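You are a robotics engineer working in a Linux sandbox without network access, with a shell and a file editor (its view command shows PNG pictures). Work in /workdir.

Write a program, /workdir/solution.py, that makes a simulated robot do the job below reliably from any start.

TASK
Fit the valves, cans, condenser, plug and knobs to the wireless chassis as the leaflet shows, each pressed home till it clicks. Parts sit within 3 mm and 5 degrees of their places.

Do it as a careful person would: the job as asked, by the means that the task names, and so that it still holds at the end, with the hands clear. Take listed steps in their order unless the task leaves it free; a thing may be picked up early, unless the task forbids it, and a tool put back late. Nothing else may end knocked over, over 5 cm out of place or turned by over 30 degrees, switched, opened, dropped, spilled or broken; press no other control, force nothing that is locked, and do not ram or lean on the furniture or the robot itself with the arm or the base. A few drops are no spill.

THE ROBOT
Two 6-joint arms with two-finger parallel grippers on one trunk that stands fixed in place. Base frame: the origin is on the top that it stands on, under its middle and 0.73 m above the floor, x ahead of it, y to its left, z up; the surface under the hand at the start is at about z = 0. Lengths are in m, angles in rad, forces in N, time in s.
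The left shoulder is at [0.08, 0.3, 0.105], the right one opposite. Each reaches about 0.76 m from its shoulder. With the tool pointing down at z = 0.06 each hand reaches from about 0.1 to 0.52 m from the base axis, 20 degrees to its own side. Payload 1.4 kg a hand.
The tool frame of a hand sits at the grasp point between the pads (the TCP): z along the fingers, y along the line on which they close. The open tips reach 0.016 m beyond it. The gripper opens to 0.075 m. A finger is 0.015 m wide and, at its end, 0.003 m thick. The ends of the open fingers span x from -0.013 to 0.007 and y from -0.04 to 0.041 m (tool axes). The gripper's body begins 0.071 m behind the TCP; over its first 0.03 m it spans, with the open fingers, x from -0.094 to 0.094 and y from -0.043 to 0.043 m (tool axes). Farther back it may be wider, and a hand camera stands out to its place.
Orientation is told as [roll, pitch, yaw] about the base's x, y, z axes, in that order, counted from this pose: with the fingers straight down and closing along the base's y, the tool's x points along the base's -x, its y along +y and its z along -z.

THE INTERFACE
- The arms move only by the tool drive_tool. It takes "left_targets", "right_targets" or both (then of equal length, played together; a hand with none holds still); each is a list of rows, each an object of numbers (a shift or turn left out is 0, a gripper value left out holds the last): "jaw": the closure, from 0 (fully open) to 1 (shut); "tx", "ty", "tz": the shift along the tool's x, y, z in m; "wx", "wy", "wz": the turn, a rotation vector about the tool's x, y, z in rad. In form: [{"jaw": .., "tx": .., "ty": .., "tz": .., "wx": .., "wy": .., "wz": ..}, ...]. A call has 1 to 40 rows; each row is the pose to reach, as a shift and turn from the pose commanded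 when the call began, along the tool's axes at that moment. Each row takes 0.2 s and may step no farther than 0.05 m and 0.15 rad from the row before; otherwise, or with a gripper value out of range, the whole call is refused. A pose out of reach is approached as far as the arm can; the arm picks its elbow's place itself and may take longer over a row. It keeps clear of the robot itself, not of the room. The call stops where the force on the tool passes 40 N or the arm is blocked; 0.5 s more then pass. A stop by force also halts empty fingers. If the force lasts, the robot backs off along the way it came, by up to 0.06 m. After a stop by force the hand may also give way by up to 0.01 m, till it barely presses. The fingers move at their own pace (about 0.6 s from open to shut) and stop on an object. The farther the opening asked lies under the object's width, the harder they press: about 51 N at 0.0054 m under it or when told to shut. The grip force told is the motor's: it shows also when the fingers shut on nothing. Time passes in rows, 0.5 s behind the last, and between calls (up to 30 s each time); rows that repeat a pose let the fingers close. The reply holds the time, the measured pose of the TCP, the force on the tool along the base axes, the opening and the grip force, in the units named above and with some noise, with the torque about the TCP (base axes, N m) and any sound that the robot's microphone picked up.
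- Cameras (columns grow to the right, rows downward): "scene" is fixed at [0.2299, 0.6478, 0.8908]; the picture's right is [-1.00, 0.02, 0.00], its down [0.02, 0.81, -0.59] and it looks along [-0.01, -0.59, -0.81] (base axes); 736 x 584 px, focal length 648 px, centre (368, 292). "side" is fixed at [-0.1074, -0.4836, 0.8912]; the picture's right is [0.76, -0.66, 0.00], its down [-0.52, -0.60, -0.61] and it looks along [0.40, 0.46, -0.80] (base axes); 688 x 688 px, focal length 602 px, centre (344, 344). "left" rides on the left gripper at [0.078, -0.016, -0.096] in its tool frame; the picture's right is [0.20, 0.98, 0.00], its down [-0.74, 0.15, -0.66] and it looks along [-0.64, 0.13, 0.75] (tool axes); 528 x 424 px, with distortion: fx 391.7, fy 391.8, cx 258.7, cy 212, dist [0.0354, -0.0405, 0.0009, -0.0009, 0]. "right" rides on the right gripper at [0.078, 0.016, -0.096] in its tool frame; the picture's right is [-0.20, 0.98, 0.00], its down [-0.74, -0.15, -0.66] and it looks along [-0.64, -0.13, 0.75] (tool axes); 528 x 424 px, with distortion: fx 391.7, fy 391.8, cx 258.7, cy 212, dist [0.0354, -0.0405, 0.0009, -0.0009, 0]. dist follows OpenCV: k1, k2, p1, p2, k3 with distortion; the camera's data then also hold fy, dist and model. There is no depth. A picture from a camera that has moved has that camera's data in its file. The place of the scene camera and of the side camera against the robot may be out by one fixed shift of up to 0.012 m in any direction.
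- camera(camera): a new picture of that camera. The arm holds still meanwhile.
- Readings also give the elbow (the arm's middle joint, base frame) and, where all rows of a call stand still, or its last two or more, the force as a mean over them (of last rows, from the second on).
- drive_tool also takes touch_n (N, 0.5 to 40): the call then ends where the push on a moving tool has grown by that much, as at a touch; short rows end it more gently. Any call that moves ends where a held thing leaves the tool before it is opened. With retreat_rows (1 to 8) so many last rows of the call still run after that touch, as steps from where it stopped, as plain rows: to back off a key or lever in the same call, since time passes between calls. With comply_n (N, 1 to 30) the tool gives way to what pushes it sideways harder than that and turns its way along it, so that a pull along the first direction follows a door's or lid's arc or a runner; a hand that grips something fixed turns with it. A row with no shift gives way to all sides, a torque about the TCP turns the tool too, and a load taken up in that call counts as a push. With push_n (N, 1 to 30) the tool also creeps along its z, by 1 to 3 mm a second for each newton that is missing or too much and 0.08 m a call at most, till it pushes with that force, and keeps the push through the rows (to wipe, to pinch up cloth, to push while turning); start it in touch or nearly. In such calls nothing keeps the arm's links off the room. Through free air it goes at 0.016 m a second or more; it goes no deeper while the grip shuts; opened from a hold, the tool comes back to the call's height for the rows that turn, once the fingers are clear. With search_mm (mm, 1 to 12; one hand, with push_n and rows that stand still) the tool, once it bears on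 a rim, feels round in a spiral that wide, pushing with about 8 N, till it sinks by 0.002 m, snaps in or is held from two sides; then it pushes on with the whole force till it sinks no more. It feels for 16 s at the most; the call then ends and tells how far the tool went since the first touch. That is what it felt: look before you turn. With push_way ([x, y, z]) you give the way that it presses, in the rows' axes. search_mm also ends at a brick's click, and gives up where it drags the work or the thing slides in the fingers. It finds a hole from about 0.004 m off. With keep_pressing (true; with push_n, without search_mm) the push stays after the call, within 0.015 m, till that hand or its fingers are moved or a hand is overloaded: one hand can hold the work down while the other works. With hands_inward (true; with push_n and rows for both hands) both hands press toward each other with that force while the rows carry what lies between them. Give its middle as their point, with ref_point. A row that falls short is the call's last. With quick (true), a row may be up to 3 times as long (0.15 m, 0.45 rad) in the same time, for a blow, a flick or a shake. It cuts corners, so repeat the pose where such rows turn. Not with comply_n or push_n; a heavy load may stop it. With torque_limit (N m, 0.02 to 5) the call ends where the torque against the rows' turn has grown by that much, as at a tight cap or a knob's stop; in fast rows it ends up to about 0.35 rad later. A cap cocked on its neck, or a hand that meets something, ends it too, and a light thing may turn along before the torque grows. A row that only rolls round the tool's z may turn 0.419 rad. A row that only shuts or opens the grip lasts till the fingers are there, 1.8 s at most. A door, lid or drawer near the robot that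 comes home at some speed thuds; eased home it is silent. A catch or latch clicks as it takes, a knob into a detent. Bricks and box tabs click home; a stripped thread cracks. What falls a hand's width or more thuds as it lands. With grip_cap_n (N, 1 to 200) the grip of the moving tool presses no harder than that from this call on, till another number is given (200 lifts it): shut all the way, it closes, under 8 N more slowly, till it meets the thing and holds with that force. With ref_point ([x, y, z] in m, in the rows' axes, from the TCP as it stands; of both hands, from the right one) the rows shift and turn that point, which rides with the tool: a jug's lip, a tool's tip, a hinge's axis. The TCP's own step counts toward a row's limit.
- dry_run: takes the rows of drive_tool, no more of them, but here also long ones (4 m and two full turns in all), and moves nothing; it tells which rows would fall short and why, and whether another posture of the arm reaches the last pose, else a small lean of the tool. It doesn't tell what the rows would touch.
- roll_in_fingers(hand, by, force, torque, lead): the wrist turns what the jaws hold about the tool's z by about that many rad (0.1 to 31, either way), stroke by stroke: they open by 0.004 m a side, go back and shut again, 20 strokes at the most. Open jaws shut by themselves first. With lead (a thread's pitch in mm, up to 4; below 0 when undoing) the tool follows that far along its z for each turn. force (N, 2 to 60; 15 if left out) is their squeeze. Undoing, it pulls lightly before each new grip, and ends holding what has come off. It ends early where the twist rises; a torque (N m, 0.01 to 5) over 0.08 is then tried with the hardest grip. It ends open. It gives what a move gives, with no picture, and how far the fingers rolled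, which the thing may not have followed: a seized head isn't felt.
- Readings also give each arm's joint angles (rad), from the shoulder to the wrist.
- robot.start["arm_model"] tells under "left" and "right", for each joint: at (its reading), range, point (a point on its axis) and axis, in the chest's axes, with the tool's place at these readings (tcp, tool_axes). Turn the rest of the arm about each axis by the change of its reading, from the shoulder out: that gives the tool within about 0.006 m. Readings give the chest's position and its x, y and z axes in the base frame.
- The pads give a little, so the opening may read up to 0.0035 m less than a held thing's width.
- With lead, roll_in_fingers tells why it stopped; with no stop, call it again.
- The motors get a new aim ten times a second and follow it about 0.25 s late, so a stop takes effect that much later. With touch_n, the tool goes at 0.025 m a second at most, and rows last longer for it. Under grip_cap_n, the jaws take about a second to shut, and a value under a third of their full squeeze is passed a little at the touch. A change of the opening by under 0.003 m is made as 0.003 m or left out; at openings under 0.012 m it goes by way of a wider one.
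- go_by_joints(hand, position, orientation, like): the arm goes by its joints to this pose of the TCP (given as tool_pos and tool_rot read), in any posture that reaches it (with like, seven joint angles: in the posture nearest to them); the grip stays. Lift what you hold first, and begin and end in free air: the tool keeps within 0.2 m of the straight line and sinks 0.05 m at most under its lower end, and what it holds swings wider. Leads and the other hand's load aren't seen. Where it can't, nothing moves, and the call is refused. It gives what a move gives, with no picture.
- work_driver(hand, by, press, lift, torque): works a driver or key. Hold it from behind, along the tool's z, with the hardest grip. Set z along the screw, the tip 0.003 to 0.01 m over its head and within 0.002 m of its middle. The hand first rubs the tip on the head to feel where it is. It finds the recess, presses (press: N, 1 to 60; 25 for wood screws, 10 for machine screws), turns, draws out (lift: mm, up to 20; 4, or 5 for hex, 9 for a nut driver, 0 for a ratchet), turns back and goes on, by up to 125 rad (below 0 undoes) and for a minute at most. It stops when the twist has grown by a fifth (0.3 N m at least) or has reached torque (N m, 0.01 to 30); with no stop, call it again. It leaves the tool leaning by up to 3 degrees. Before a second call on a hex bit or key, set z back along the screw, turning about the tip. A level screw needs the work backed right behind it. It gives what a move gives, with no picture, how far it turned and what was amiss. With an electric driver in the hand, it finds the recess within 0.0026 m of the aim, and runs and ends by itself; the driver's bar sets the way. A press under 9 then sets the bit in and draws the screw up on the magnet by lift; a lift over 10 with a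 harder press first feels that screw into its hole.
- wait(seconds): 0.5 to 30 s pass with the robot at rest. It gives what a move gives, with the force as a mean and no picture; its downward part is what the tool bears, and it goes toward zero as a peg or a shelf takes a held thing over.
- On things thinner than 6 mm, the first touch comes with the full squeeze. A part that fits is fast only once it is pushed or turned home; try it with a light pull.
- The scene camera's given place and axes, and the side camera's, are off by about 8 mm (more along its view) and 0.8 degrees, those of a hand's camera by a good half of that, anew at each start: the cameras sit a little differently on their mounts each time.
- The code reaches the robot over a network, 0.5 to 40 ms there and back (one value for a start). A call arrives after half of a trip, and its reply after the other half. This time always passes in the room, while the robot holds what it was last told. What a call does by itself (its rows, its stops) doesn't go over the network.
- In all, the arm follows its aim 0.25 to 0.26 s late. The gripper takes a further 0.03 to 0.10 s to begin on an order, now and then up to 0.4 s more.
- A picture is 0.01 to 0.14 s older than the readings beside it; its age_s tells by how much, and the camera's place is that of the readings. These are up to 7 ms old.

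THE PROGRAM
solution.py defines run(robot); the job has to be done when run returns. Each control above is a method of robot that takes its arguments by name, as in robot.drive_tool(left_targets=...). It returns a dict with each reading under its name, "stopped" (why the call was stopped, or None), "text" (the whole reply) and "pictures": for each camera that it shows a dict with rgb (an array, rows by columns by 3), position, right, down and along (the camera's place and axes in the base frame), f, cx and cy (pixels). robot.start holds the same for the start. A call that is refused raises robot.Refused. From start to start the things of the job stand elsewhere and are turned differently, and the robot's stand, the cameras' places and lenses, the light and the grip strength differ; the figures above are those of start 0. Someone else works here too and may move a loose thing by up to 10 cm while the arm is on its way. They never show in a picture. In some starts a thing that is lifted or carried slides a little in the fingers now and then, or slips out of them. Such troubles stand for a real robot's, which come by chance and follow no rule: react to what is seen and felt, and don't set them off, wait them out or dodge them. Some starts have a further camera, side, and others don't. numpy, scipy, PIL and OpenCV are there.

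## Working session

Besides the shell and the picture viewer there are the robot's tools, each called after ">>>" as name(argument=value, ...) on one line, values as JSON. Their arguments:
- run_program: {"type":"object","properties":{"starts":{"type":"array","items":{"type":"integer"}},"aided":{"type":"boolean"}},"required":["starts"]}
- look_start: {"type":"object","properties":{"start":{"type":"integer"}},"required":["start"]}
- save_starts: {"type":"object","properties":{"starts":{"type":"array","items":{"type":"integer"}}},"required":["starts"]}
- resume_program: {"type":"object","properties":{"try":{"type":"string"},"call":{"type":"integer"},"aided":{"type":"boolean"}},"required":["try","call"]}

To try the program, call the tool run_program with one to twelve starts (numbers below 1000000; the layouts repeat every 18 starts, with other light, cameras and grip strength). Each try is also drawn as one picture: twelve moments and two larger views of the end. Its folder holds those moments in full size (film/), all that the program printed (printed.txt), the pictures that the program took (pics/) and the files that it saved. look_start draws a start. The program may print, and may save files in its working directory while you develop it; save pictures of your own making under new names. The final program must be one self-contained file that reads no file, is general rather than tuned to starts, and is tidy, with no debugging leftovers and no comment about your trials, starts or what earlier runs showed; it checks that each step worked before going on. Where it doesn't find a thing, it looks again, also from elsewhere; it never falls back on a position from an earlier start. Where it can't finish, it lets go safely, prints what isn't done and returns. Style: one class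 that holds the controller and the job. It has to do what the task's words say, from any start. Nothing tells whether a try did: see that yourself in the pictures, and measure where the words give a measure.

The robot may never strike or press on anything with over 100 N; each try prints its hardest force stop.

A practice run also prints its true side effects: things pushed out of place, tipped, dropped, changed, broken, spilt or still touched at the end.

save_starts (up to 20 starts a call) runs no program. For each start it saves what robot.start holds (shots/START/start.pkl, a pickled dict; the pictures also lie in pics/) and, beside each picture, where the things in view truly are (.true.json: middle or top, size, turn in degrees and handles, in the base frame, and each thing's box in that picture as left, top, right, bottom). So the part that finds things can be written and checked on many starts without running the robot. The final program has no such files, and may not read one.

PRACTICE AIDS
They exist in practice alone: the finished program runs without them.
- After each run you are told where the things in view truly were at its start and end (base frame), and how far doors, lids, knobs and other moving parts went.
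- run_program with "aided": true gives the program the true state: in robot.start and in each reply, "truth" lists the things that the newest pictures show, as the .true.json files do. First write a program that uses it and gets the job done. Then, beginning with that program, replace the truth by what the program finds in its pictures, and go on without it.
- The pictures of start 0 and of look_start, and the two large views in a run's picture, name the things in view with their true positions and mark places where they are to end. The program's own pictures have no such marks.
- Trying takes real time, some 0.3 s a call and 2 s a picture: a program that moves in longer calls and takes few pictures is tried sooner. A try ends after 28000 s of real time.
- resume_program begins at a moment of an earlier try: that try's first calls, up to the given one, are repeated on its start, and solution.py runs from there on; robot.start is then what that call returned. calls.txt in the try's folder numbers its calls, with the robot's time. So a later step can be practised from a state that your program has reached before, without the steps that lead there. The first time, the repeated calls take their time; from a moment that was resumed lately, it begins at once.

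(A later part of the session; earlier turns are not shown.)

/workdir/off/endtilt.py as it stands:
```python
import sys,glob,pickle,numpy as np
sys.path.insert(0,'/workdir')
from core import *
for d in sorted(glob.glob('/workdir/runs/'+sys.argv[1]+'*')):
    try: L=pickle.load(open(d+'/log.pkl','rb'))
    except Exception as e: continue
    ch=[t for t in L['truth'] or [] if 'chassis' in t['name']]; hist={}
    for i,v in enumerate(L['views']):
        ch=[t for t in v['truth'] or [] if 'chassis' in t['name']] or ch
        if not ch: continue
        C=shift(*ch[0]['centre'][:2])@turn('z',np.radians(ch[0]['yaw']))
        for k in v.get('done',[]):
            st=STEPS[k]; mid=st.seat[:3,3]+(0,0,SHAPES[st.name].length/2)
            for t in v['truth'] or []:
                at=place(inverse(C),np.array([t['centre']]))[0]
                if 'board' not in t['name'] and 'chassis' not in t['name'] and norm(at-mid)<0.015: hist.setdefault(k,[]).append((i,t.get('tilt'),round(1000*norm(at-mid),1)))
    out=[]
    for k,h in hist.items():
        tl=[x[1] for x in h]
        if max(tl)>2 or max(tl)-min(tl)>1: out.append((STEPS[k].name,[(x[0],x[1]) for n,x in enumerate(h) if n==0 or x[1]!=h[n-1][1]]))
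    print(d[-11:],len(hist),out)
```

>>> run_program(starts=[68,82,90,91,92,93,94,95,96,97,98,99], aided=true)

```text
start 68: the program ran to its end; ended at 1537 s after 921 calls; force stops 0; side effects: none; picture: runs/035_start68/film.png
truly, at the start (base frame, m): wireless chassis middle [0.32, 0.044, 0.04], turned 175.0 degrees; red valve middle [0.256, 0.295, 0.049], turned -81.0 degrees; gold valve middle [0.31, 0.323, 0.027], turned -135.0 degrees; grey valve middle [0.368, 0.213, 0.025], turned -42.0 degrees; slim glass valve middle [0.431, 0.347, 0.025], turned 107.0 degrees; fat glass valve middle [0.336, 0.266, 0.05], turned -81.0 degrees; screening can middle [0.415, -0.213, 0.036], turned -90.0 degrees; screening can middle [0.469, -0.297, 0.024], turned 35.0 degrees; blue condenser middle [0.415, -0.337, 0.04], turned -90.0 degrees; brown knob middle [0.225, -0.175, 0.016], turned -63.0 degrees; cream knob middle [0.348, -0.187, 0.02], turned -108.0 degrees; brown knob middle [0.247, -0.284, 0.02], turned -87.0 degrees; black voltage plug middle [0.313, -0.356, 0.017], turned -150.0 degrees; valve board middle [0.336, 0.266, 0.01], turned -81.0 degrees; knob board middle [0.34, -0.275, 0.011], turned -90.0 degrees; checked cloth middle [0.329, 0.477, 0.022], its own corners [[0.297, 0.388, 0.001], [0.413, 0.452, 0.001], [0.427, 0.48, 0.001], [0.192, 0.529, 0.001]], 28% lying open
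truly, at the end (base frame, m): wireless chassis middle [0.32, 0.044, 0.04], turned 175.0 degrees; red valve middle [0.44, 0.034, 0.081], turned -89.0 degrees; gold valve middle [0.38, 0.039, 0.085], turned 83.0 degrees; grey valve middle [0.32, 0.044, 0.076], turned -10.0 degrees; slim glass valve middle [0.261, 0.049, 0.086], turned 25.0 degrees; fat glass valve middle [0.2, 0.054, 0.082], turned -101.0 degrees; screening can middle [0.429, -0.028, 0.066], turned -80.0 degrees; screening can middle [0.36, -0.022, 0.066], turned 92.0 degrees; blue condenser middle [0.29, -0.017, 0.07], turned -34.0 degrees; brown knob middle [0.285, 0.111, 0.056], turned 15.0 degrees; cream knob middle [0.36, 0.105, 0.056], turned -158.0 degrees; brown knob middle [0.435, 0.099, 0.056], turned -94.0 degrees; black voltage plug middle [0.21, 0.117, 0.056], turned 175.0 degrees; yellow shirt middle [0.317, -0.479, 0.024], its own corners (two of the hem, then the upper outer ends) [[0.221, -0.466, 0.005], [0.403, -0.391, 0.003], [0.36, -0.454, 0.008], [0.323, -0.534, 0.003]], the middle of its top edge [0.293, -0.413, 0.001], 20% lying open; checked cloth middle [0.329, 0.478, 0.021], its own corners [[0.297, 0.388, 0.001], [0.412, 0.452, 0.001], [0.427, 0.481, 0.001], [0.192, 0.529, 0.002]], 28% lying open; knob board middle [0.34, -0.275, 0.011], turned -90.0 degrees
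All parts are fitted.

start 82: the program ran to its end; ended at 1925 s after 1080 calls; force stops 0; side effects: none; picture: runs/035_start82/film.png
truly, at the start (base frame, m): wireless chassis middle [0.274, 0.106, 0.04], turned -93.0 degrees; red valve middle [0.273, 0.275, 0.016], turned -90.0 degrees; gold valve middle [0.32, 0.468, 0.021], turned 69.0 degrees; grey valve middle [0.415, 0.412, 0.044], turned -90.0 degrees; slim glass valve middle [0.218, 0.385, 0.021], turned 98.0 degrees; fat glass valve middle [0.357, 0.339, 0.03], turned 103.0 degrees; screening can middle [0.321, -0.098, 0.029], turned 126.0 degrees; screening can middle [0.444, -0.181, 0.029], turned 141.0 degrees; blue condenser middle [0.378, -0.236, 0.025], turned 174.0 degrees; brown knob middle [0.24, -0.093, 0.02], turned 162.0 degrees; cream knob middle [0.391, -0.106, 0.02], turned 139.0 degrees; brown knob middle [0.285, -0.222, 0.02], turned 139.0 degrees; black voltage plug middle [0.297, -0.265, 0.017], turned -5.0 degrees; valve board middle [0.34, 0.37, 0.01], turned -90.0 degrees; yellow shirt middle [0.317, -0.379, 0.024], its own corners (two of the hem, then the upper outer ends) [[0.221, -0.366, 0.005], [0.403, -0.291, 0.003], [0.36, -0.354, 0.008], [0.323, -0.434, 0.003]], the middle of its top edge [0.293, -0.313, 0.001], 20% lying open; knob board middle [0.34, -0.175, 0.011], turned -90.0 degrees
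truly, at the end (base frame, m): wireless chassis middle [0.274, 0.106, 0.04], turned -94.0 degrees; red valve middle [0.281, 0.226, 0.081], turned -65.0 degrees; gold valve middle [0.278, 0.166, 0.085], turned -157.0 degrees; grey valve middle [0.274, 0.106, 0.076], turned -119.0 degrees; slim glass valve middle [0.271, 0.047, 0.086], turned -79.0 degrees; fat glass valve middle [0.267, -0.014, 0.082], turned -166.0 degrees; screening can middle [0.34, 0.147, 0.066], turned 37.0 degrees; screening can middle [0.344, 0.217, 0.066], turned -169.0 degrees; blue condenser middle [0.335, 0.077, 0.07], turned -164.0 degrees; brown knob middle [0.217, 0.22, 0.056], turned -112.0 degrees; cream knob middle [0.212, 0.145, 0.056], turned 150.0 degrees; brown knob middle [0.208, 0.07, 0.056], turned -120.0 degrees; black voltage plug middle [0.203, -0.005, 0.056], turned 86.0 degrees; yellow shirt middle [0.317, -0.379, 0.024], its own corners (two of the hem, then the upper outer ends) [[0.221, -0.366, 0.005], [0.403, -0.291, 0.003], [0.36, -0.354, 0.008], [0.323, -0.434, 0.003]], the middle of its top edge [0.293, -0.313, 0.001], 20% lying open; valve board middle [0.34, 0.37, 0.01], turned -90.0 degrees; checked cloth middle [0.33, 0.578, 0.022], its own corners [[0.299, 0.488, 0.001], [0.413, 0.552, 0.001], [0.427, 0.579, 0.001], [0.192, 0.629, 0.001]], 28% lying open
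Trouble: a pose was out of reach.
All parts are fitted.

start 90: the program ran to its end; ended at 1622 s after 953 calls; force stops 0; side effects: none; picture: runs/035_start90/film.png
truly, at the start (base frame, m): wireless chassis middle [0.33, 0.005, 0.04], turned -90.0 degrees; red valve middle [0.143, 0.346, 0.016], turned 139.0 degrees; gold valve middle [0.366, 0.211, 0.027], turned 35.0 degrees; grey valve middle [0.429, 0.383, 0.015], turned 86.0 degrees; slim glass valve middle [0.286, 0.193, 0.024], turned 128.0 degrees; fat glass valve middle [0.327, 0.369, 0.02], turned 83.0 degrees; screening can middle [0.413, -0.188, 0.029], turned 137.0 degrees; screening can middle [0.563, -0.345, 0.019], turned 152.0 degrees; blue condenser middle [0.415, -0.337, 0.04], turned -90.0 degrees; brown knob middle [0.263, -0.352, 0.02], turned 45.0 degrees; cream knob middle [0.303, -0.2, 0.02], turned -92.0 degrees; brown knob middle [0.243, -0.27, 0.02], turned -9.0 degrees; black voltage plug middle [0.342, -0.284, 0.017], turned -73.0 degrees; valve board middle [0.34, 0.27, 0.01], turned -90.0 degrees; knob board middle [0.34, -0.275, 0.011], turned -90.0 degrees; checked cloth middle [0.33, 0.477, 0.022], its own corners [[0.297, 0.388, 0.001], [0.413, 0.452, 0.001], [0.427, 0.48, 0.001], [0.192, 0.529, 0.001]], 28% lying open
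truly, at the end (base frame, m): wireless chassis middle [0.33, 0.005, 0.04], turned -90.0 degrees; red valve middle [0.33, 0.125, 0.081], turned 69.0 degrees; gold valve middle [0.33, 0.065, 0.085], turned -31.0 degrees; grey valve middle [0.33, 0.005, 0.076], turned 107.0 degrees; slim glass valve middle [0.33, -0.055, 0.086], turned -163.0 degrees; fat glass valve middle [0.33, -0.115, 0.082], turned 99.0 degrees; screening can middle [0.393, 0.12, 0.066], turned -13.0 degrees; screening can middle [0.393, 0.05, 0.066], turned -91.0 degrees; blue condenser middle [0.393, -0.02, 0.07], turned -119.0 degrees; brown knob middle [0.266, -0.035, 0.056], turned 105.0 degrees; cream knob middle [0.266, 0.04, 0.056], turned 60.0 degrees; brown knob middle [0.266, 0.115, 0.056], turned -25.0 degrees; black voltage plug middle [0.266, -0.11, 0.056], turned -90.0 degrees; yellow shirt middle [0.317, -0.479, 0.024], its own corners (two of the hem, then the upper outer ends) [[0.221, -0.466, 0.005], [0.403, -0.391, 0.003], [0.36, -0.454, 0.008], [0.323, -0.534, 0.003]], the middle of its top edge [0.293, -0.413, 0.001], 20% lying open; checked cloth middle [0.33, 0.477, 0.022], its own corners [[0.297, 0.388, 0.001], [0.413, 0.452, 0.001], [0.427, 0.48, 0.001], [0.192, 0.529, 0.001]], 28% lying open; knob board middle [0.34, -0.275, 0.011], turned -90.0 degrees
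All parts are fitted.

start 91: the program ran to its end; ended at 1738 s after 1024 calls; force stops 1, the hardest at 40 N; side effects: none; picture: runs/035_start91/film.png
truly, at the start (base frame, m): wireless chassis middle [0.26, 0.02, 0.04], turned -91.0 degrees; red valve middle [0.362, 0.31, 0.025], turned 89.0 degrees; gold valve middle [0.415, 0.228, 0.053], turned -90.0 degrees; grey valve middle [0.415, 0.312, 0.044], turned -90.0 degrees; slim glass valve middle [0.265, 0.228, 0.054], turned -90.0 degrees; fat glass valve middle [0.315, 0.375, 0.02], turned 91.0 degrees; screening can middle [0.415, -0.213, 0.036], turned -90.0 degrees; screening can middle [0.493, -0.335, 0.019], turned -67.0 degrees; blue condenser middle [0.39, -0.342, 0.025], turned 31.0 degrees; brown knob middle [0.263, -0.351, 0.02], turned 10.0 degrees; cream knob middle [0.332, -0.171, 0.017], turned 128.0 degrees; brown knob middle [0.337, -0.278, 0.02], turned -117.0 degrees; black voltage plug middle [0.458, -0.367, 0.014], turned 139.0 degrees; valve board middle [0.34, 0.27, 0.01], turned -90.0 degrees; knob board middle [0.34, -0.275, 0.011], turned -90.0 degrees; checked cloth middle [0.329, 0.478, 0.022], its own corners [[0.297, 0.389, 0.001], [0.413, 0.452, 0.001], [0.427, 0.479, 0.001], [0.192, 0.529, 0.001]], 28% lying open
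truly, at the end (base frame, m): wireless chassis middle [0.26, 0.02, 0.04], turned -91.0 degrees; red valve middle [0.262, 0.141, 0.081], turned 132.0 degrees; gold valve middle [0.261, 0.08, 0.085], turned 166.0 degrees; grey valve middle [0.26, 0.02, 0.076], turned -149.0 degrees; slim glass valve middle [0.26, -0.04, 0.086], turned -15.0 degrees; fat glass valve middle [0.26, -0.099, 0.082], turned -112.0 degrees; screening can middle [0.324, 0.134, 0.066], turned -44.0 degrees; screening can middle [0.323, 0.064, 0.066], turned -6.0 degrees; blue condenser middle [0.323, -0.006, 0.07], turned -130.0 degrees; brown knob middle [0.197, 0.131, 0.056], turned 56.0 degrees; cream knob middle [0.196, 0.056, 0.056], turned 21.0 degrees; brown knob middle [0.196, -0.019, 0.056], turned -103.0 degrees; black voltage plug middle [0.195, -0.094, 0.056], turned 89.0 degrees; checked cloth middle [0.329, 0.478, 0.022], its own corners [[0.297, 0.389, 0.001], [0.413, 0.452, 0.001], [0.427, 0.479, 0.001], [0.192, 0.529, 0.001]], 28% lying open; yellow shirt middle [0.317, -0.479, 0.024], its own corners (two of the hem, then the upper outer ends) [[0.221, -0.466, 0.005], [0.403, -0.391, 0.003], [0.36, -0.454, 0.008], [0.323, -0.534, 0.003]], the middle of its top edge [0.293, -0.413, 0.001], 20% lying open; valve board middle [0.34, 0.27, 0.01], turned -90.0 degrees
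Trouble: stopped in row 5 (right hand): the held thing left the tool; the commanded pose is now the measured one.
Trouble: stopped in row 6 (right hand): the held thing left the tool; the commanded pose is now the measured one.
All parts are fitted.

start 92: the program ran to its end; ended at 1570 s after 951 calls; force stops 0; side effects: none; picture: runs/035_start92/film.png
truly, at the start (base frame, m): wireless chassis middle [0.33, 0.005, 0.04], turned -90.0 degrees; red valve middle [0.288, 0.332, 0.025], turned -77.0 degrees; gold valve middle [0.433, 0.232, 0.053], turned -84.0 degrees; grey valve middle [0.424, 0.315, 0.044], turned -84.0 degrees; slim glass valve middle [0.374, 0.19, 0.024], turned 60.0 degrees; fat glass valve middle [0.353, 0.337, 0.03], turned 175.0 degrees; screening can middle [0.388, -0.164, 0.019], turned 91.0 degrees; screening can middle [0.415, -0.275, 0.036], turned -90.0 degrees; blue condenser middle [0.404, -0.327, 0.025], turned 146.0 degrees; brown knob middle [0.22, -0.238, 0.016], turned 47.0 degrees; cream knob middle [0.355, -0.249, 0.02], turned -173.0 degrees; brown knob middle [0.32, -0.306, 0.02], turned -123.0 degrees; black voltage plug middle [0.275, -0.352, 0.017], turned -37.0 degrees; valve board middle [0.354, 0.265, 0.01], turned -84.0 degrees; knob board middle [0.34, -0.275, 0.011], turned -90.0 degrees; checked cloth middle [0.329, 0.477, 0.022], its own corners [[0.297, 0.388, 0.001], [0.413, 0.452, 0.001], [0.427, 0.48, 0.001], [0.192, 0.529, 0.001]], 28% lying open
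truly, at the end (base frame, m): wireless chassis middle [0.33, 0.005, 0.04], turned -90.0 degrees; red valve middle [0.33, 0.125, 0.081], turned 105.0 degrees; gold valve middle [0.33, 0.065, 0.085], turned 6.0 degrees; grey valve middle [0.33, 0.005, 0.076], turned 0.0 degrees; slim glass valve middle [0.331, -0.055, 0.086], turned 167.0 degrees; fat glass valve middle [0.33, -0.115, 0.082], turned 95.0 degrees; screening can middle [0.393, 0.12, 0.066], turned -166.0 degrees; screening can middle [0.393, 0.05, 0.066], turned -104.0 degrees; blue condenser middle [0.393, -0.02, 0.07], turned 41.0 degrees; brown knob middle [0.266, 0.115, 0.056], turned -131.0 degrees; cream knob middle [0.266, 0.04, 0.056], turned -113.0 degrees; brown knob middle [0.266, -0.035, 0.056], turned 41.0 degrees; black voltage plug middle [0.266, -0.11, 0.056], turned 90.0 degrees; yellow shirt middle [0.317, -0.479, 0.024], its own corners (two of the hem, then the upper outer ends) [[0.221, -0.466, 0.005], [0.403, -0.391, 0.003], [0.36, -0.454, 0.008], [0.323, -0.534, 0.003]], the middle of its top edge [0.293, -0.413, 0.001], 20% lying open; checked cloth middle [0.329, 0.477, 0.022], its own corners [[0.297, 0.388, 0.001], [0.413, 0.452, 0.001], [0.427, 0.48, 0.001], [0.192, 0.529, 0.001]], 28% lying open; knob board middle [0.34, -0.275, 0.011], turned -90.0 degrees
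All parts are fitted.

start 93: the program ran to its end; ended at 1980 s after 1142 calls; force stops 0; side effects: none; picture: runs/035_start93/film.png
truly, at the start (base frame, m): wireless chassis middle [0.31, 0.01, 0.04], turned 153.0 degrees; red valve middle [0.204, 0.354, 0.015], turned 120.0 degrees; gold valve middle [0.415, 0.228, 0.053], turned -90.0 degrees; grey valve middle [0.415, 0.312, 0.044], turned -90.0 degrees; slim glass valve middle [0.308, 0.193, 0.025], turned 101.0 degrees; fat glass valve middle [0.34, 0.27, 0.05], turned -90.0 degrees; screening can middle [0.426, -0.183, 0.029], turned -38.0 degrees; screening can middle [0.392, -0.295, 0.029], turned -34.0 degrees; blue condenser middle [0.475, -0.33, 0.02], turned 1.0 degrees; brown knob middle [0.265, -0.225, 0.02], turned -90.0 degrees; cream knob middle [0.33, -0.186, 0.02], turned 26.0 degrees; brown knob middle [0.253, -0.29, 0.02], turned 88.0 degrees; black voltage plug middle [0.272, -0.173, 0.01], turned 180.0 degrees; valve board middle [0.34, 0.27, 0.01], turned -90.0 degrees; knob board middle [0.34, -0.275, 0.011], turned -90.0 degrees; checked cloth middle [0.329, 0.477, 0.022], its own corners [[0.297, 0.388, 0.001], [0.413, 0.452, 0.001], [0.427, 0.48, 0.001], [0.192, 0.529, 0.001]], 28% lying open
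truly, at the end (base frame, m): wireless chassis middle [0.31, 0.01, 0.04], turned 153.0 degrees; red valve middle [0.417, -0.044, 0.081], turned -99.0 degrees; gold valve middle [0.364, -0.017, 0.085], turned -57.0 degrees; grey valve middle [0.31, 0.01, 0.076], turned -56.0 degrees; slim glass valve middle [0.256, 0.037, 0.086], turned -18.0 degrees; fat glass valve middle [0.203, 0.064, 0.082], turned -55.0 degrees; screening can middle [0.384, -0.098, 0.066], turned -176.0 degrees; screening can middle [0.322, -0.067, 0.066], turned -102.0 degrees; blue condenser middle [0.259, -0.035, 0.07], turned 171.0 degrees; brown knob middle [0.437, 0.018, 0.056], turned -146.0 degrees; cream knob middle [0.37, 0.051, 0.056], turned -16.0 degrees; brown knob middle [0.303, 0.085, 0.056], turned 3.0 degrees; black voltage plug middle [0.236, 0.119, 0.056], turned -27.0 degrees; checked cloth middle [0.329, 0.477, 0.022], its own corners [[0.297, 0.388, 0.001], [0.413, 0.452, 0.001], [0.427, 0.48, 0.001], [0.192, 0.529, 0.001]], 28% lying open; yellow shirt middle [0.317, -0.479, 0.024], its own corners (two of the hem, then the upper outer ends) [[0.221, -0.466, 0.005], [0.403, -0.391, 0.003], [0.36, -0.454, 0.008], [0.323, -0.534, 0.003]], the middle of its top edge [0.293, -0.413, 0.001], 20% lying open; valve board middle [0.34, 0.27, 0.01], turned -90.0 degrees
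Trouble: stopped in row 7 (left hand): the held thing left the tool; the commanded pose is now the measured one.
All parts are fitted.

start 94: the program ran to its end; ended at 1730 s after 1041 calls; force stops 1, the hardest at 40 N; side effects: none; picture: runs/035_start94/film.png
truly, at the start (base frame, m): wireless chassis middle [0.296, 0.018, 0.04], turned 13.0 degrees; red valve middle [0.414, 0.385, 0.016], turned 111.0 degrees; gold valve middle [0.431, 0.241, 0.053], turned -88.0 degrees; grey valve middle [0.333, 0.348, 0.025], turned -73.0 degrees; slim glass valve middle [0.198, 0.319, 0.014], turned 175.0 degrees; fat glass valve middle [0.382, 0.213, 0.03], turned 41.0 degrees; screening can middle [0.324, -0.202, 0.029], turned -109.0 degrees; screening can middle [0.463, -0.331, 0.025], turned 37.0 degrees; blue condenser middle [0.475, -0.271, 0.02], turned -32.0 degrees; brown knob middle [0.447, -0.204, 0.02], turned 139.0 degrees; cream knob middle [0.34, -0.255, 0.02], turned -90.0 degrees; brown knob middle [0.294, -0.333, 0.02], turned -27.0 degrees; black voltage plug middle [0.24, -0.217, 0.017], turned 61.0 degrees; valve board middle [0.355, 0.28, 0.01], turned -88.0 degrees; knob board middle [0.34, -0.275, 0.011], turned -90.0 degrees; checked cloth middle [0.329, 0.477, 0.022], its own corners [[0.297, 0.388, 0.001], [0.412, 0.454, 0.001], [0.427, 0.48, 0.001], [0.192, 0.529, 0.001]], 28% lying open
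truly, at the end (base frame, m): wireless chassis middle [0.296, 0.018, 0.04], turned 13.0 degrees; gold valve middle [0.237, 0.005, 0.085], turned -153.0 degrees; grey valve middle [0.296, 0.018, 0.076], turned 149.0 degrees; slim glass valve middle [0.355, 0.031, 0.086], turned 42.0 degrees; fat glass valve middle [0.413, 0.044, 0.082], turned -162.0 degrees; screening can middle [0.17, 0.054, 0.066], turned -155.0 degrees; screening can middle [0.238, 0.07, 0.066], turned -150.0 degrees; blue condenser middle [0.307, 0.085, 0.07], turned -135.0 degrees; brown knob middle [0.349, -0.036, 0.056], turned 147.0 degrees; cream knob middle [0.276, -0.052, 0.056], turned 176.0 degrees; brown knob middle [0.203, -0.069, 0.056], turned -136.0 degrees; black voltage plug middle [0.422, -0.019, 0.056], turned 13.0 degrees; yellow shirt middle [0.317, -0.479, 0.024], its own corners (two of the hem, then the upper outer ends) [[0.221, -0.466, 0.005], [0.403, -0.391, 0.003], [0.36, -0.454, 0.008], [0.323, -0.534, 0.003]], the middle of its top edge [0.293, -0.413, 0.001], 20% lying open; checked cloth middle [0.33, 0.477, 0.021], its own corners [[0.297, 0.388, 0.001], [0.412, 0.454, 0.001], [0.428, 0.482, 0.001], [0.192, 0.529, 0.002]], 28% lying open; knob board middle [0.34, -0.275, 0.011], turned -90.0 degrees; valve board middle [0.355, 0.28, 0.01], turned -88.0 degrees
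Trouble: stopped in row 8 (right hand): the held thing left the tool; the commanded pose is now the measured one.
All parts are fitted.

start 95: the program ran to its end; ended at 1644 s after 991 calls; force stops 2, the hardest at 40 N; side effects: none; picture: runs/035_start95/film.png
truly, at the start (base frame, m): wireless chassis middle [0.308, -0.033, 0.04], turned -169.0 degrees; red valve middle [0.304, 0.392, 0.016], turned 93.0 degrees; gold valve middle [0.387, 0.388, 0.016], turned -101.0 degrees; grey valve middle [0.436, 0.268, 0.044], turned -103.0 degrees; slim glass valve middle [0.237, 0.207, 0.024], turned -19.0 degrees; fat glass valve middle [0.309, 0.183, 0.03], turned -11.0 degrees; screening can middle [0.415, -0.213, 0.036], turned -90.0 degrees; screening can middle [0.471, -0.234, 0.019], turned 94.0 degrees; blue condenser middle [0.431, -0.334, 0.025], turned 38.0 degrees; brown knob middle [0.275, -0.183, 0.02], turned 93.0 degrees; cream knob middle [0.34, -0.255, 0.02], turned -90.0 degrees; brown knob middle [0.263, -0.272, 0.02], turned -143.0 degrees; black voltage plug middle [0.242, -0.358, 0.017], turned 179.0 degrees; valve board middle [0.354, 0.244, 0.01], turned -103.0 degrees; knob board middle [0.34, -0.275, 0.011], turned -90.0 degrees; checked cloth middle [0.329, 0.478, 0.022], its own corners [[0.297, 0.388, 0.001], [0.413, 0.452, 0.001], [0.427, 0.48, 0.001], [0.192, 0.529, 0.001]], 28% lying open
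truly, at the end (base frame, m): wireless chassis middle [0.308, -0.033, 0.04], turned -169.0 degrees; red valve middle [0.426, -0.011, 0.081], turned -168.0 degrees; gold valve middle [0.367, -0.022, 0.085], turned -160.0 degrees; grey valve middle [0.308, -0.033, 0.076], turned -49.0 degrees; slim glass valve middle [0.249, -0.043, 0.086], turned 132.0 degrees; fat glass valve middle [0.19, -0.055, 0.082], turned 101.0 degrees; screening can middle [0.364, -0.087, 0.066], turned -139.0 degrees; screening can middle [0.433, -0.074, 0.066], turned -137.0 degrees; blue condenser middle [0.295, -0.1, 0.07], turned 38.0 degrees; brown knob middle [0.404, 0.05, 0.056], turned 44.0 degrees; cream knob middle [0.331, 0.036, 0.056], turned -153.0 degrees; brown knob middle [0.257, 0.022, 0.056], turned -72.0 degrees; black voltage plug middle [0.183, 0.009, 0.056], turned 11.0 degrees; yellow shirt middle [0.317, -0.479, 0.024], its own corners (two of the hem, then the upper outer ends) [[0.221, -0.466, 0.005], [0.403, -0.391, 0.003], [0.36, -0.454, 0.008], [0.323, -0.534, 0.003]], the middle of its top edge [0.293, -0.413, 0.001], 20% lying open; checked cloth middle [0.329, 0.477, 0.021], its own corners [[0.298, 0.388, 0.001], [0.413, 0.452, 0.001], [0.427, 0.48, 0.001], [0.192, 0.529, 0.002]], 28% lying open; knob board middle [0.34, -0.275, 0.011], turned -90.0 degrees
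All parts are fitted.

start 96: the program ran to its end; ended at 1613 s after 971 calls; force stops 1, the hardest at 40 N; side effects: none; picture: runs/035_start96/film.png
truly, at the start (base frame, m): wireless chassis middle [0.373, 0.011, 0.04], turned -92.0 degrees; red valve middle [0.233, 0.357, 0.02], turned -170.0 degrees; gold valve middle [0.337, 0.327, 0.027], turned -31.0 degrees; grey valve middle [0.433, 0.31, 0.044], turned -93.0 degrees; slim glass valve middle [0.279, 0.235, 0.054], turned -93.0 degrees; fat glass valve middle [0.369, 0.229, 0.029], turned -102.0 degrees; screening can middle [0.405, -0.189, 0.029], turned -56.0 degrees; screening can middle [0.415, -0.275, 0.036], turned -90.0 degrees; blue condenser middle [0.475, -0.254, 0.015], turned -89.0 degrees; brown knob middle [0.268, -0.167, 0.013], turned -178.0 degrees; cream knob middle [0.316, -0.229, 0.02], turned -113.0 degrees; brown knob middle [0.265, -0.305, 0.02], turned -90.0 degrees; black voltage plug middle [0.312, -0.348, 0.017], turned 75.0 degrees; valve board middle [0.356, 0.272, 0.01], turned -93.0 degrees; knob board middle [0.34, -0.275, 0.011], turned -90.0 degrees; checked cloth middle [0.329, 0.477, 0.022], its own corners [[0.297, 0.388, 0.001], [0.413, 0.452, 0.001], [0.427, 0.48, 0.001], [0.192, 0.529, 0.001]], 28% lying open
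truly, at the end (base frame, m): wireless chassis middle [0.373, 0.011, 0.04], turned -92.0 degrees; red valve middle [0.378, 0.131, 0.081], turned 98.0 degrees; gold valve middle [0.375, 0.072, 0.085], turned -32.0 degrees; grey valve middle [0.373, 0.011, 0.076], turned -20.0 degrees; slim glass valve middle [0.371, -0.049, 0.086], turned -170.0 degrees; fat glass valve middle [0.369, -0.109, 0.082], turned -76.0 degrees; screening can middle [0.44, 0.124, 0.066], turned -156.0 degrees; screening can middle [0.437, 0.054, 0.066], turned -107.0 degrees; blue condenser middle [0.435, -0.016, 0.07], turned 90.0 degrees; brown knob middle [0.312, 0.123, 0.056], turned 91.0 degrees; cream knob middle [0.31, 0.048, 0.056], turned -69.0 degrees; brown knob middle [0.308, -0.027, 0.056], turned -1.0 degrees; black voltage plug middle [0.305, -0.102, 0.056], turned 88.0 degrees; yellow shirt middle [0.317, -0.479, 0.024], its own corners (two of the hem, then the upper outer ends) [[0.221, -0.466, 0.005], [0.403, -0.391, 0.003], [0.36, -0.454, 0.008], [0.323, -0.534, 0.003]], the middle of its top edge [0.293, -0.413, 0.001], 20% lying open; checked cloth middle [0.329, 0.477, 0.022], its own corners [[0.297, 0.388, 0.001], [0.413, 0.452, 0.001], [0.427, 0.48, 0.001], [0.192, 0.529, 0.001]], 28% lying open; knob board middle [0.34, -0.275, 0.011], turned -90.0 degrees
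All parts are fitted.

start 97: the program ran to its end; ended at 1621 s after 991 calls; force stops 2, the hardest at 41 N; side effects: none; picture: runs/035_start97/film.png
truly, at the start (base frame, m): wireless chassis middle [0.308, -0.009, 0.04], turned -165.0 degrees; red valve middle [0.352, 0.317, 0.025], turned -99.0 degrees; gold valve middle [0.41, 0.236, 0.053], turned -90.0 degrees; grey valve middle [0.41, 0.32, 0.044], turned -90.0 degrees; slim glass valve middle [0.303, 0.217, 0.024], turned -3.0 degrees; fat glass valve middle [0.229, 0.252, 0.03], turned -26.0 degrees; screening can middle [0.419, -0.182, 0.028], turned 135.0 degrees; screening can middle [0.418, -0.329, 0.029], turned 179.0 degrees; blue condenser middle [0.477, -0.34, 0.02], turned -49.0 degrees; brown knob middle [0.219, -0.261, 0.015], turned 85.0 degrees; cream knob middle [0.303, -0.19, 0.02], turned 159.0 degrees; brown knob middle [0.265, -0.305, 0.02], turned -90.0 degrees; black voltage plug middle [0.374, -0.337, 0.017], turned -172.0 degrees; valve board middle [0.335, 0.278, 0.01], turned -90.0 degrees; knob board middle [0.34, -0.275, 0.011], turned -90.0 degrees; checked cloth middle [0.329, 0.477, 0.022], its own corners [[0.297, 0.388, 0.001], [0.413, 0.452, 0.001], [0.427, 0.48, 0.001], [0.192, 0.529, 0.001]], 28% lying open
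truly, at the end (base frame, m): wireless chassis middle [0.308, -0.009, 0.04], turned -165.0 degrees; red valve middle [0.424, 0.022, 0.081], turned 73.0 degrees; gold valve middle [0.366, 0.007, 0.085], turned -57.0 degrees; grey valve middle [0.308, -0.009, 0.076], turned -167.0 degrees; slim glass valve middle [0.25, -0.025, 0.086], turned 135.0 degrees; fat glass valve middle [0.192, -0.04, 0.082], turned 7.0 degrees; screening can middle [0.435, -0.04, 0.066], turned 91.0 degrees; screening can middle [0.368, -0.058, 0.066], turned -93.0 degrees; blue condenser middle [0.3, -0.076, 0.07], turned -164.0 degrees; brown knob middle [0.398, 0.081, 0.056], turned -95.0 degrees; cream knob middle [0.325, 0.062, 0.056], turned -131.0 degrees; brown knob middle [0.253, 0.042, 0.056], turned -16.0 degrees; black voltage plug middle [0.18, 0.023, 0.056], turned 15.0 degrees; yellow shirt middle [0.317, -0.479, 0.024], its own corners (two of the hem, then the upper outer ends) [[0.221, -0.466, 0.005], [0.403, -0.391, 0.003], [0.36, -0.454, 0.008], [0.323, -0.534, 0.003]], the middle of its top edge [0.293, -0.413, 0.001], 20% lying open; checked cloth middle [0.329, 0.477, 0.022], its own corners [[0.297, 0.388, 0.001], [0.413, 0.452, 0.001], [0.427, 0.48, 0.001], [0.192, 0.529, 0.001]], 28% lying open; knob board middle [0.34, -0.275, 0.011], turned -90.0 degrees
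All parts are fitted.

start 98: the program ran to its end; ended at 1693 s after 1000 calls; force stops 1, the hardest at 40 N; side effects: none; picture: runs/035_start98/film.png
truly, at the start (base frame, m): wireless chassis middle [0.33, 0.055, 0.04], turned -90.0 degrees; red valve middle [0.559, 0.386, 0.016], turned 9.0 degrees; gold valve middle [0.343, 0.259, 0.027], turned 160.0 degrees; grey valve middle [0.37, 0.384, 0.025], turned 101.0 degrees; slim glass valve middle [0.419, 0.32, 0.025], turned -63.0 degrees; fat glass valve middle [0.34, 0.332, 0.05], turned -98.0 degrees; screening can middle [0.415, -0.147, 0.029], turned 23.0 degrees; screening can middle [0.391, -0.23, 0.029], turned 38.0 degrees; blue condenser middle [0.503, -0.301, 0.015], turned -37.0 degrees; brown knob middle [0.235, -0.203, 0.02], turned 16.0 degrees; cream knob middle [0.325, -0.18, 0.02], turned -79.0 degrees; brown knob middle [0.25, -0.276, 0.02], turned 163.0 degrees; black voltage plug middle [0.34, -0.285, 0.026], turned -90.0 degrees; valve board middle [0.34, 0.332, 0.01], turned -98.0 degrees; knob board middle [0.34, -0.225, 0.011], turned -90.0 degrees; yellow shirt middle [0.317, -0.429, 0.024], its own corners (two of the hem, then the upper outer ends) [[0.221, -0.416, 0.005], [0.403, -0.341, 0.003], [0.36, -0.404, 0.008], [0.323, -0.484, 0.003]], the middle of its top edge [0.293, -0.363, 0.001], 20% lying open
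truly, at the end (base frame, m): wireless chassis middle [0.33, 0.055, 0.04], turned -90.0 degrees; red valve middle [0.33, 0.175, 0.081], turned 86.0 degrees; gold valve middle [0.33, 0.115, 0.085], turned 138.0 degrees; grey valve middle [0.33, 0.055, 0.076], turned 149.0 degrees; slim glass valve middle [0.33, -0.005, 0.086], turned 61.0 degrees; fat glass valve middle [0.33, -0.065, 0.082], turned -71.0 degrees; screening can middle [0.393, 0.17, 0.066], turned -7.0 degrees; screening can middle [0.393, 0.1, 0.066], turned -151.0 degrees; blue condenser middle [0.393, 0.03, 0.07], turned 92.0 degrees; brown knob middle [0.266, 0.165, 0.056], turned 121.0 degrees; cream knob middle [0.266, 0.09, 0.056], turned -1.0 degrees; brown knob middle [0.266, 0.015, 0.056], turned -87.0 degrees; black voltage plug middle [0.266, -0.06, 0.056], turned -90.0 degrees; yellow shirt middle [0.317, -0.429, 0.024], its own corners (two of the hem, then the upper outer ends) [[0.221, -0.416, 0.005], [0.403, -0.341, 0.003], [0.36, -0.404, 0.008], [0.323, -0.484, 0.003]], the middle of its top edge [0.293, -0.363, 0.001], 20% lying open; checked cloth middle [0.329, 0.527, 0.022], its own corners [[0.297, 0.438, 0.001], [0.413, 0.502, 0.001], [0.427, 0.53, 0.001], [0.192, 0.579, 0.001]], 28% lying open; valve board middle [0.34, 0.332, 0.01], turned -98.0 degrees
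All parts are fitted.

start 99: the program ran to its end; ended at 1567 s after 951 calls; force stops 1, the hardest at 40 N; side effects: none; picture: runs/035_start99/film.png
truly, at the start (base frame, m): wireless chassis middle [0.33, -0.045, 0.04], turned -90.0 degrees; red valve middle [0.266, 0.264, 0.049], turned -91.0 degrees; gold valve middle [0.414, 0.178, 0.053], turned -91.0 degrees; grey valve middle [0.416, 0.262, 0.044], turned -91.0 degrees; slim glass valve middle [0.309, 0.198, 0.025], turned 24.0 degrees; fat glass valve middle [0.331, 0.294, 0.03], turned -33.0 degrees; screening can middle [0.429, -0.225, 0.029], turned 72.0 degrees; screening can middle [0.548, -0.427, 0.019], turned 143.0 degrees; blue condenser middle [0.382, -0.389, 0.025], turned 169.0 degrees; brown knob middle [0.258, -0.243, 0.02], turned -54.0 degrees; cream knob middle [0.337, -0.285, 0.02], turned 133.0 degrees; brown knob middle [0.288, -0.345, 0.02], turned -149.0 degrees; black voltage plug middle [0.223, -0.371, 0.01], turned -90.0 degrees; knob board middle [0.34, -0.325, 0.011], turned -90.0 degrees; valve board middle [0.34, 0.221, 0.01], turned -91.0 degrees; checked cloth middle [0.329, 0.427, 0.022], its own corners [[0.297, 0.338, 0.001], [0.413, 0.402, 0.001], [0.427, 0.43, 0.001], [0.192, 0.479, 0.001]], 28% lying open
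truly, at the end (base frame, m): wireless chassis middle [0.33, -0.045, 0.04], turned -90.0 degrees; red valve middle [0.33, 0.075, 0.081], turned -97.0 degrees; gold valve middle [0.33, 0.015, 0.085], turned -151.0 degrees; grey valve middle [0.33, -0.045, 0.076], turned -66.0 degrees; slim glass valve middle [0.33, -0.105, 0.086], turned 145.0 degrees; fat glass valve middle [0.33, -0.165, 0.082], turned -2.0 degrees; screening can middle [0.393, 0.07, 0.066], turned -141.0 degrees; screening can middle [0.393, 0.0, 0.066], turned -102.0 degrees; blue condenser middle [0.393, -0.07, 0.07], turned 15.0 degrees; brown knob middle [0.266, 0.065, 0.056], turned 50.0 degrees; cream knob middle [0.266, -0.01, 0.056], turned -109.0 degrees; brown knob middle [0.266, -0.085, 0.056], turned 14.0 degrees; black voltage plug middle [0.266, -0.16, 0.056], turned 90.0 degrees; checked cloth middle [0.329, 0.427, 0.022], its own corners [[0.297, 0.338, 0.001], [0.413, 0.402, 0.001], [0.427, 0.43, 0.001], [0.192, 0.479, 0.001]], 28% lying open; yellow shirt middle [0.317, -0.529, 0.024], its own corners (two of the hem, then the upper outer ends) [[0.221, -0.516, 0.005], [0.403, -0.441, 0.003], [0.36, -0.504, 0.008], [0.323, -0.584, 0.003]], the middle of its top edge [0.293, -0.463, 0.001], 20% lying open; knob board middle [0.34, -0.325, 0.011], turned -90.0 degrees
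All parts are fitted.
```

```bash
cd /workdir; cat build.sh; python3 off/sum.py 035 | cut -c1-220 | head -80; python3 off/endtilt.py 035 | cut -c1-220 | head -40
```

```text
#!/bin/bash
# usage: build.sh [dev files...]  -> solution.py
cd /workdir; cat src/[a-y]_*.py > solution.py
if [ $# -gt 0 ]; then cat lab/dev.py "$@" >> solution.py; else cat src/z_run.py >> solution.py; fi
cat src/[a-y]_*.py > core.py
== 035_start68 1537.3  2125 c729  END [] MB 291 
  F 21 21 21 24 24 24 24 24 21 24 21 24 | lowerings 000111111111
== 035_start82 1924.6  2504 c857  END [] MB 294 
  *   !! 732.4 ['right hand out of reach, approached as far as the arm can: row 2 (row 2: the arm would meet the other arm; short by 0
  * 733.9 ('a pose was out of reach') drive:1052 < slide:1211 < take:1785 < pick:1823 < work_on:2061
  * 801.8 SET_ASIDE red valve
  * 1028.0 SET_ASIDE gold valve
  F 21 21 21 24 24 24 24 24 21 21 18 21 | lowerings 000111111111
== 035_start90 1621.5  2175 c744  END [] MB 303 
  F 24 21 21 24 21 24 24 24 24 21 21 24 | lowerings 000111111111
== 035_start91 1738.3  2364 c809  END [] MB 313 
  * 401.3 ('stopped in row 5 : the held thing left the tool; ') drive:1052 < slide:1211 < back_out:1148 < pick:1825 < work_on:2061
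  * 404.3 LOSE can right
  * 407.4 SEEK can
  * 491.4 ('stopped in row 6 : the held thing left the tool; ') drive:1052 < follow:1124 < travel:1113 < pass_on:1832 < work_on:2069
  * 494.4 LOSE can right
  * 497.2 SEEK can
  F 18 21 18 ? 24 24 24 24 21 21 24 21 | lowerings 000111112111
== 035_start92 1570.2  2104 c753  END [] MB 311 
  F 24 18 21 24 21 24 24 24 21 24 21 21 | lowerings 000111111111
== 035_start93 1979.7  2469 c881  END [] MB 297 
  1698.2 brown knob l c2.5 s40 rest 12.9/13,13.1/13,4.9/6 F27 tilt 1.1/0 off 0.9
  * 379.3 LOSE can None
  * 379.3 SEEK can
  * 673.7 ('stopped in row 7 : the held thing left the tool; ') drive:1052 < slide:1211 < pick:1824 < work_on:2061
  * 676.6 LOSE red valve left
  * 681.0 SEEK red valve
  * 711.4 LOSE brown knob None
  * 733.1 SEEK brown knob
  F 24 21 21 21 21 21 21 24 21 27 21 21 | lowerings 000111111311
== 035_start94 1729.9  2329 c827  END [] MB 295 
  * 512.6 ('stopped in row 8 : the held thing left the tool; ') drive:1052 < slide:1211 < pick:1824 < work_on:2061
  * 515.6 LOSE condenser right
  * 519.9 SEEK condenser
  F 18 21 21 24 24 24 ? 24 24 21 21 24 | lowerings 000111112111
== 035_start95 1643.7  2270 c781  END [] MB 303 
  * 709.4 LOSE gold valve None
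  * 709.4 SEEK gold valve
  F 21 18 24 ? 21 24 ? 24 21 21 18 24 | lowerings 000111111211
== 035_start96 1613.2  2251 c771  END [] MB 317 
  F 24 18 21 24 24 ? 24 24 24 21 24 21 | lowerings 000111111111
== 035_start97 1621.0  2235 c793  END [] MB 291 
  *   !! 824.1 ['stops so far: 2, the hardest at 41 N', 'stopped in row 3 (left hand): the force on the tool passed its limit at 41 N 
  F 18 18 18 ? ? 24 21 21 24 21 21 21 | lowerings 000111111111
== 035_start98 1692.9  2285 c794  END [] MB 293 
  * 657.6 SET_ASIDE red valve
  F 21 24 18 24 24 24 24 ? 24 24 21 21 | lowerings 000111111111
== 035_start99 1567.0  2147 c748  END [] MB 289 
  1076.1 fat r c0.0 s19 rest 6.7/7,6.5/7,7.6/8 F? tilt 0.5/0 off 0.0
  F 21 24 21 21 24 21 24 ? 21 18 21 21 | lowerings 000111132111
035_start68 11 []
035_start82 11 []
035_start90 11 []
035_start91 11 []
035_start92 11 []
035_start93 11 []
035_start94 11 []
035_start95 11 []
035_start96 11 []
035_start97 11 []
035_start98 11 []
035_start99 11 []
```

```bash
cd /workdir; grep -n "self.seen\b" -r src; python3 - <<'E'
import re
p='/workdir/src/d_scene.py'
s=open(p).read()
assert s.count("        self.seen = best\n")==1
s=s.replace("        self.seen = best\n","")
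open(p,'w').write(s)
E
grep -n "self.seen\b" -r src; ./build.sh; python3 -c "import ast;ast.parse(open('solution.py').read())"; wc -l solution.py; grep -n -i "truth\|open(\|debug\|trial\|start [0-9]\|imwrite\|pickle\|print(" solution.py | cut -c1-170; python3 -m pyflakes solution.py 2>&1 | head; cat src/z_run.py
```

```text
src/d_scene.py:370:        self.seen = best
2113 solution.py
732:    def rate(trials):
733:        index = np.int32((place(np.float32(trials), np.float32(points)) - np.float32(FIRST_CELL - 1.5 * CELL)) / CELL)
738:    def distinct(trials, ratings, most):
740:        spots, kept, free = place(trials[order], marks), [], np.ones(len(order), bool)
744:        return trials[order[kept]]
750:        trials = origin_of(poses @ middle) @ steps @ inverse(origin_of(poses @ middle)) @ poses
751:        ratings = rate(trials)
752:        poses = trials[ratings.argmax(0), np.arange(len(poses))]
1402:        trials = [self.fit_part(views, found.shape, found.pose @ middle @ step @ inverse(middle), others, (4, 2.5, 1.7, 1.3))
1404:        best = max([found, *trials], key=lambda each: each.rating + margin * (each is found))
1576:        trials = [(np.zeros(6), narrow, 0)] + [(step, wide, 0.02) for step in steps] + [(jump, wide, 0.06) for jump in jumps]
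1577:        for step, blurs, margin in trials:
2086:            print(f"Trouble: {trouble}.")
2109:        print("Not fitted: " + ", ".join(step.name for step in self.undone) if self.undone else "All parts are fitted.")
python3.13: No module named pyflakes


def run(robot):
    Assembler(robot).do_job()
```

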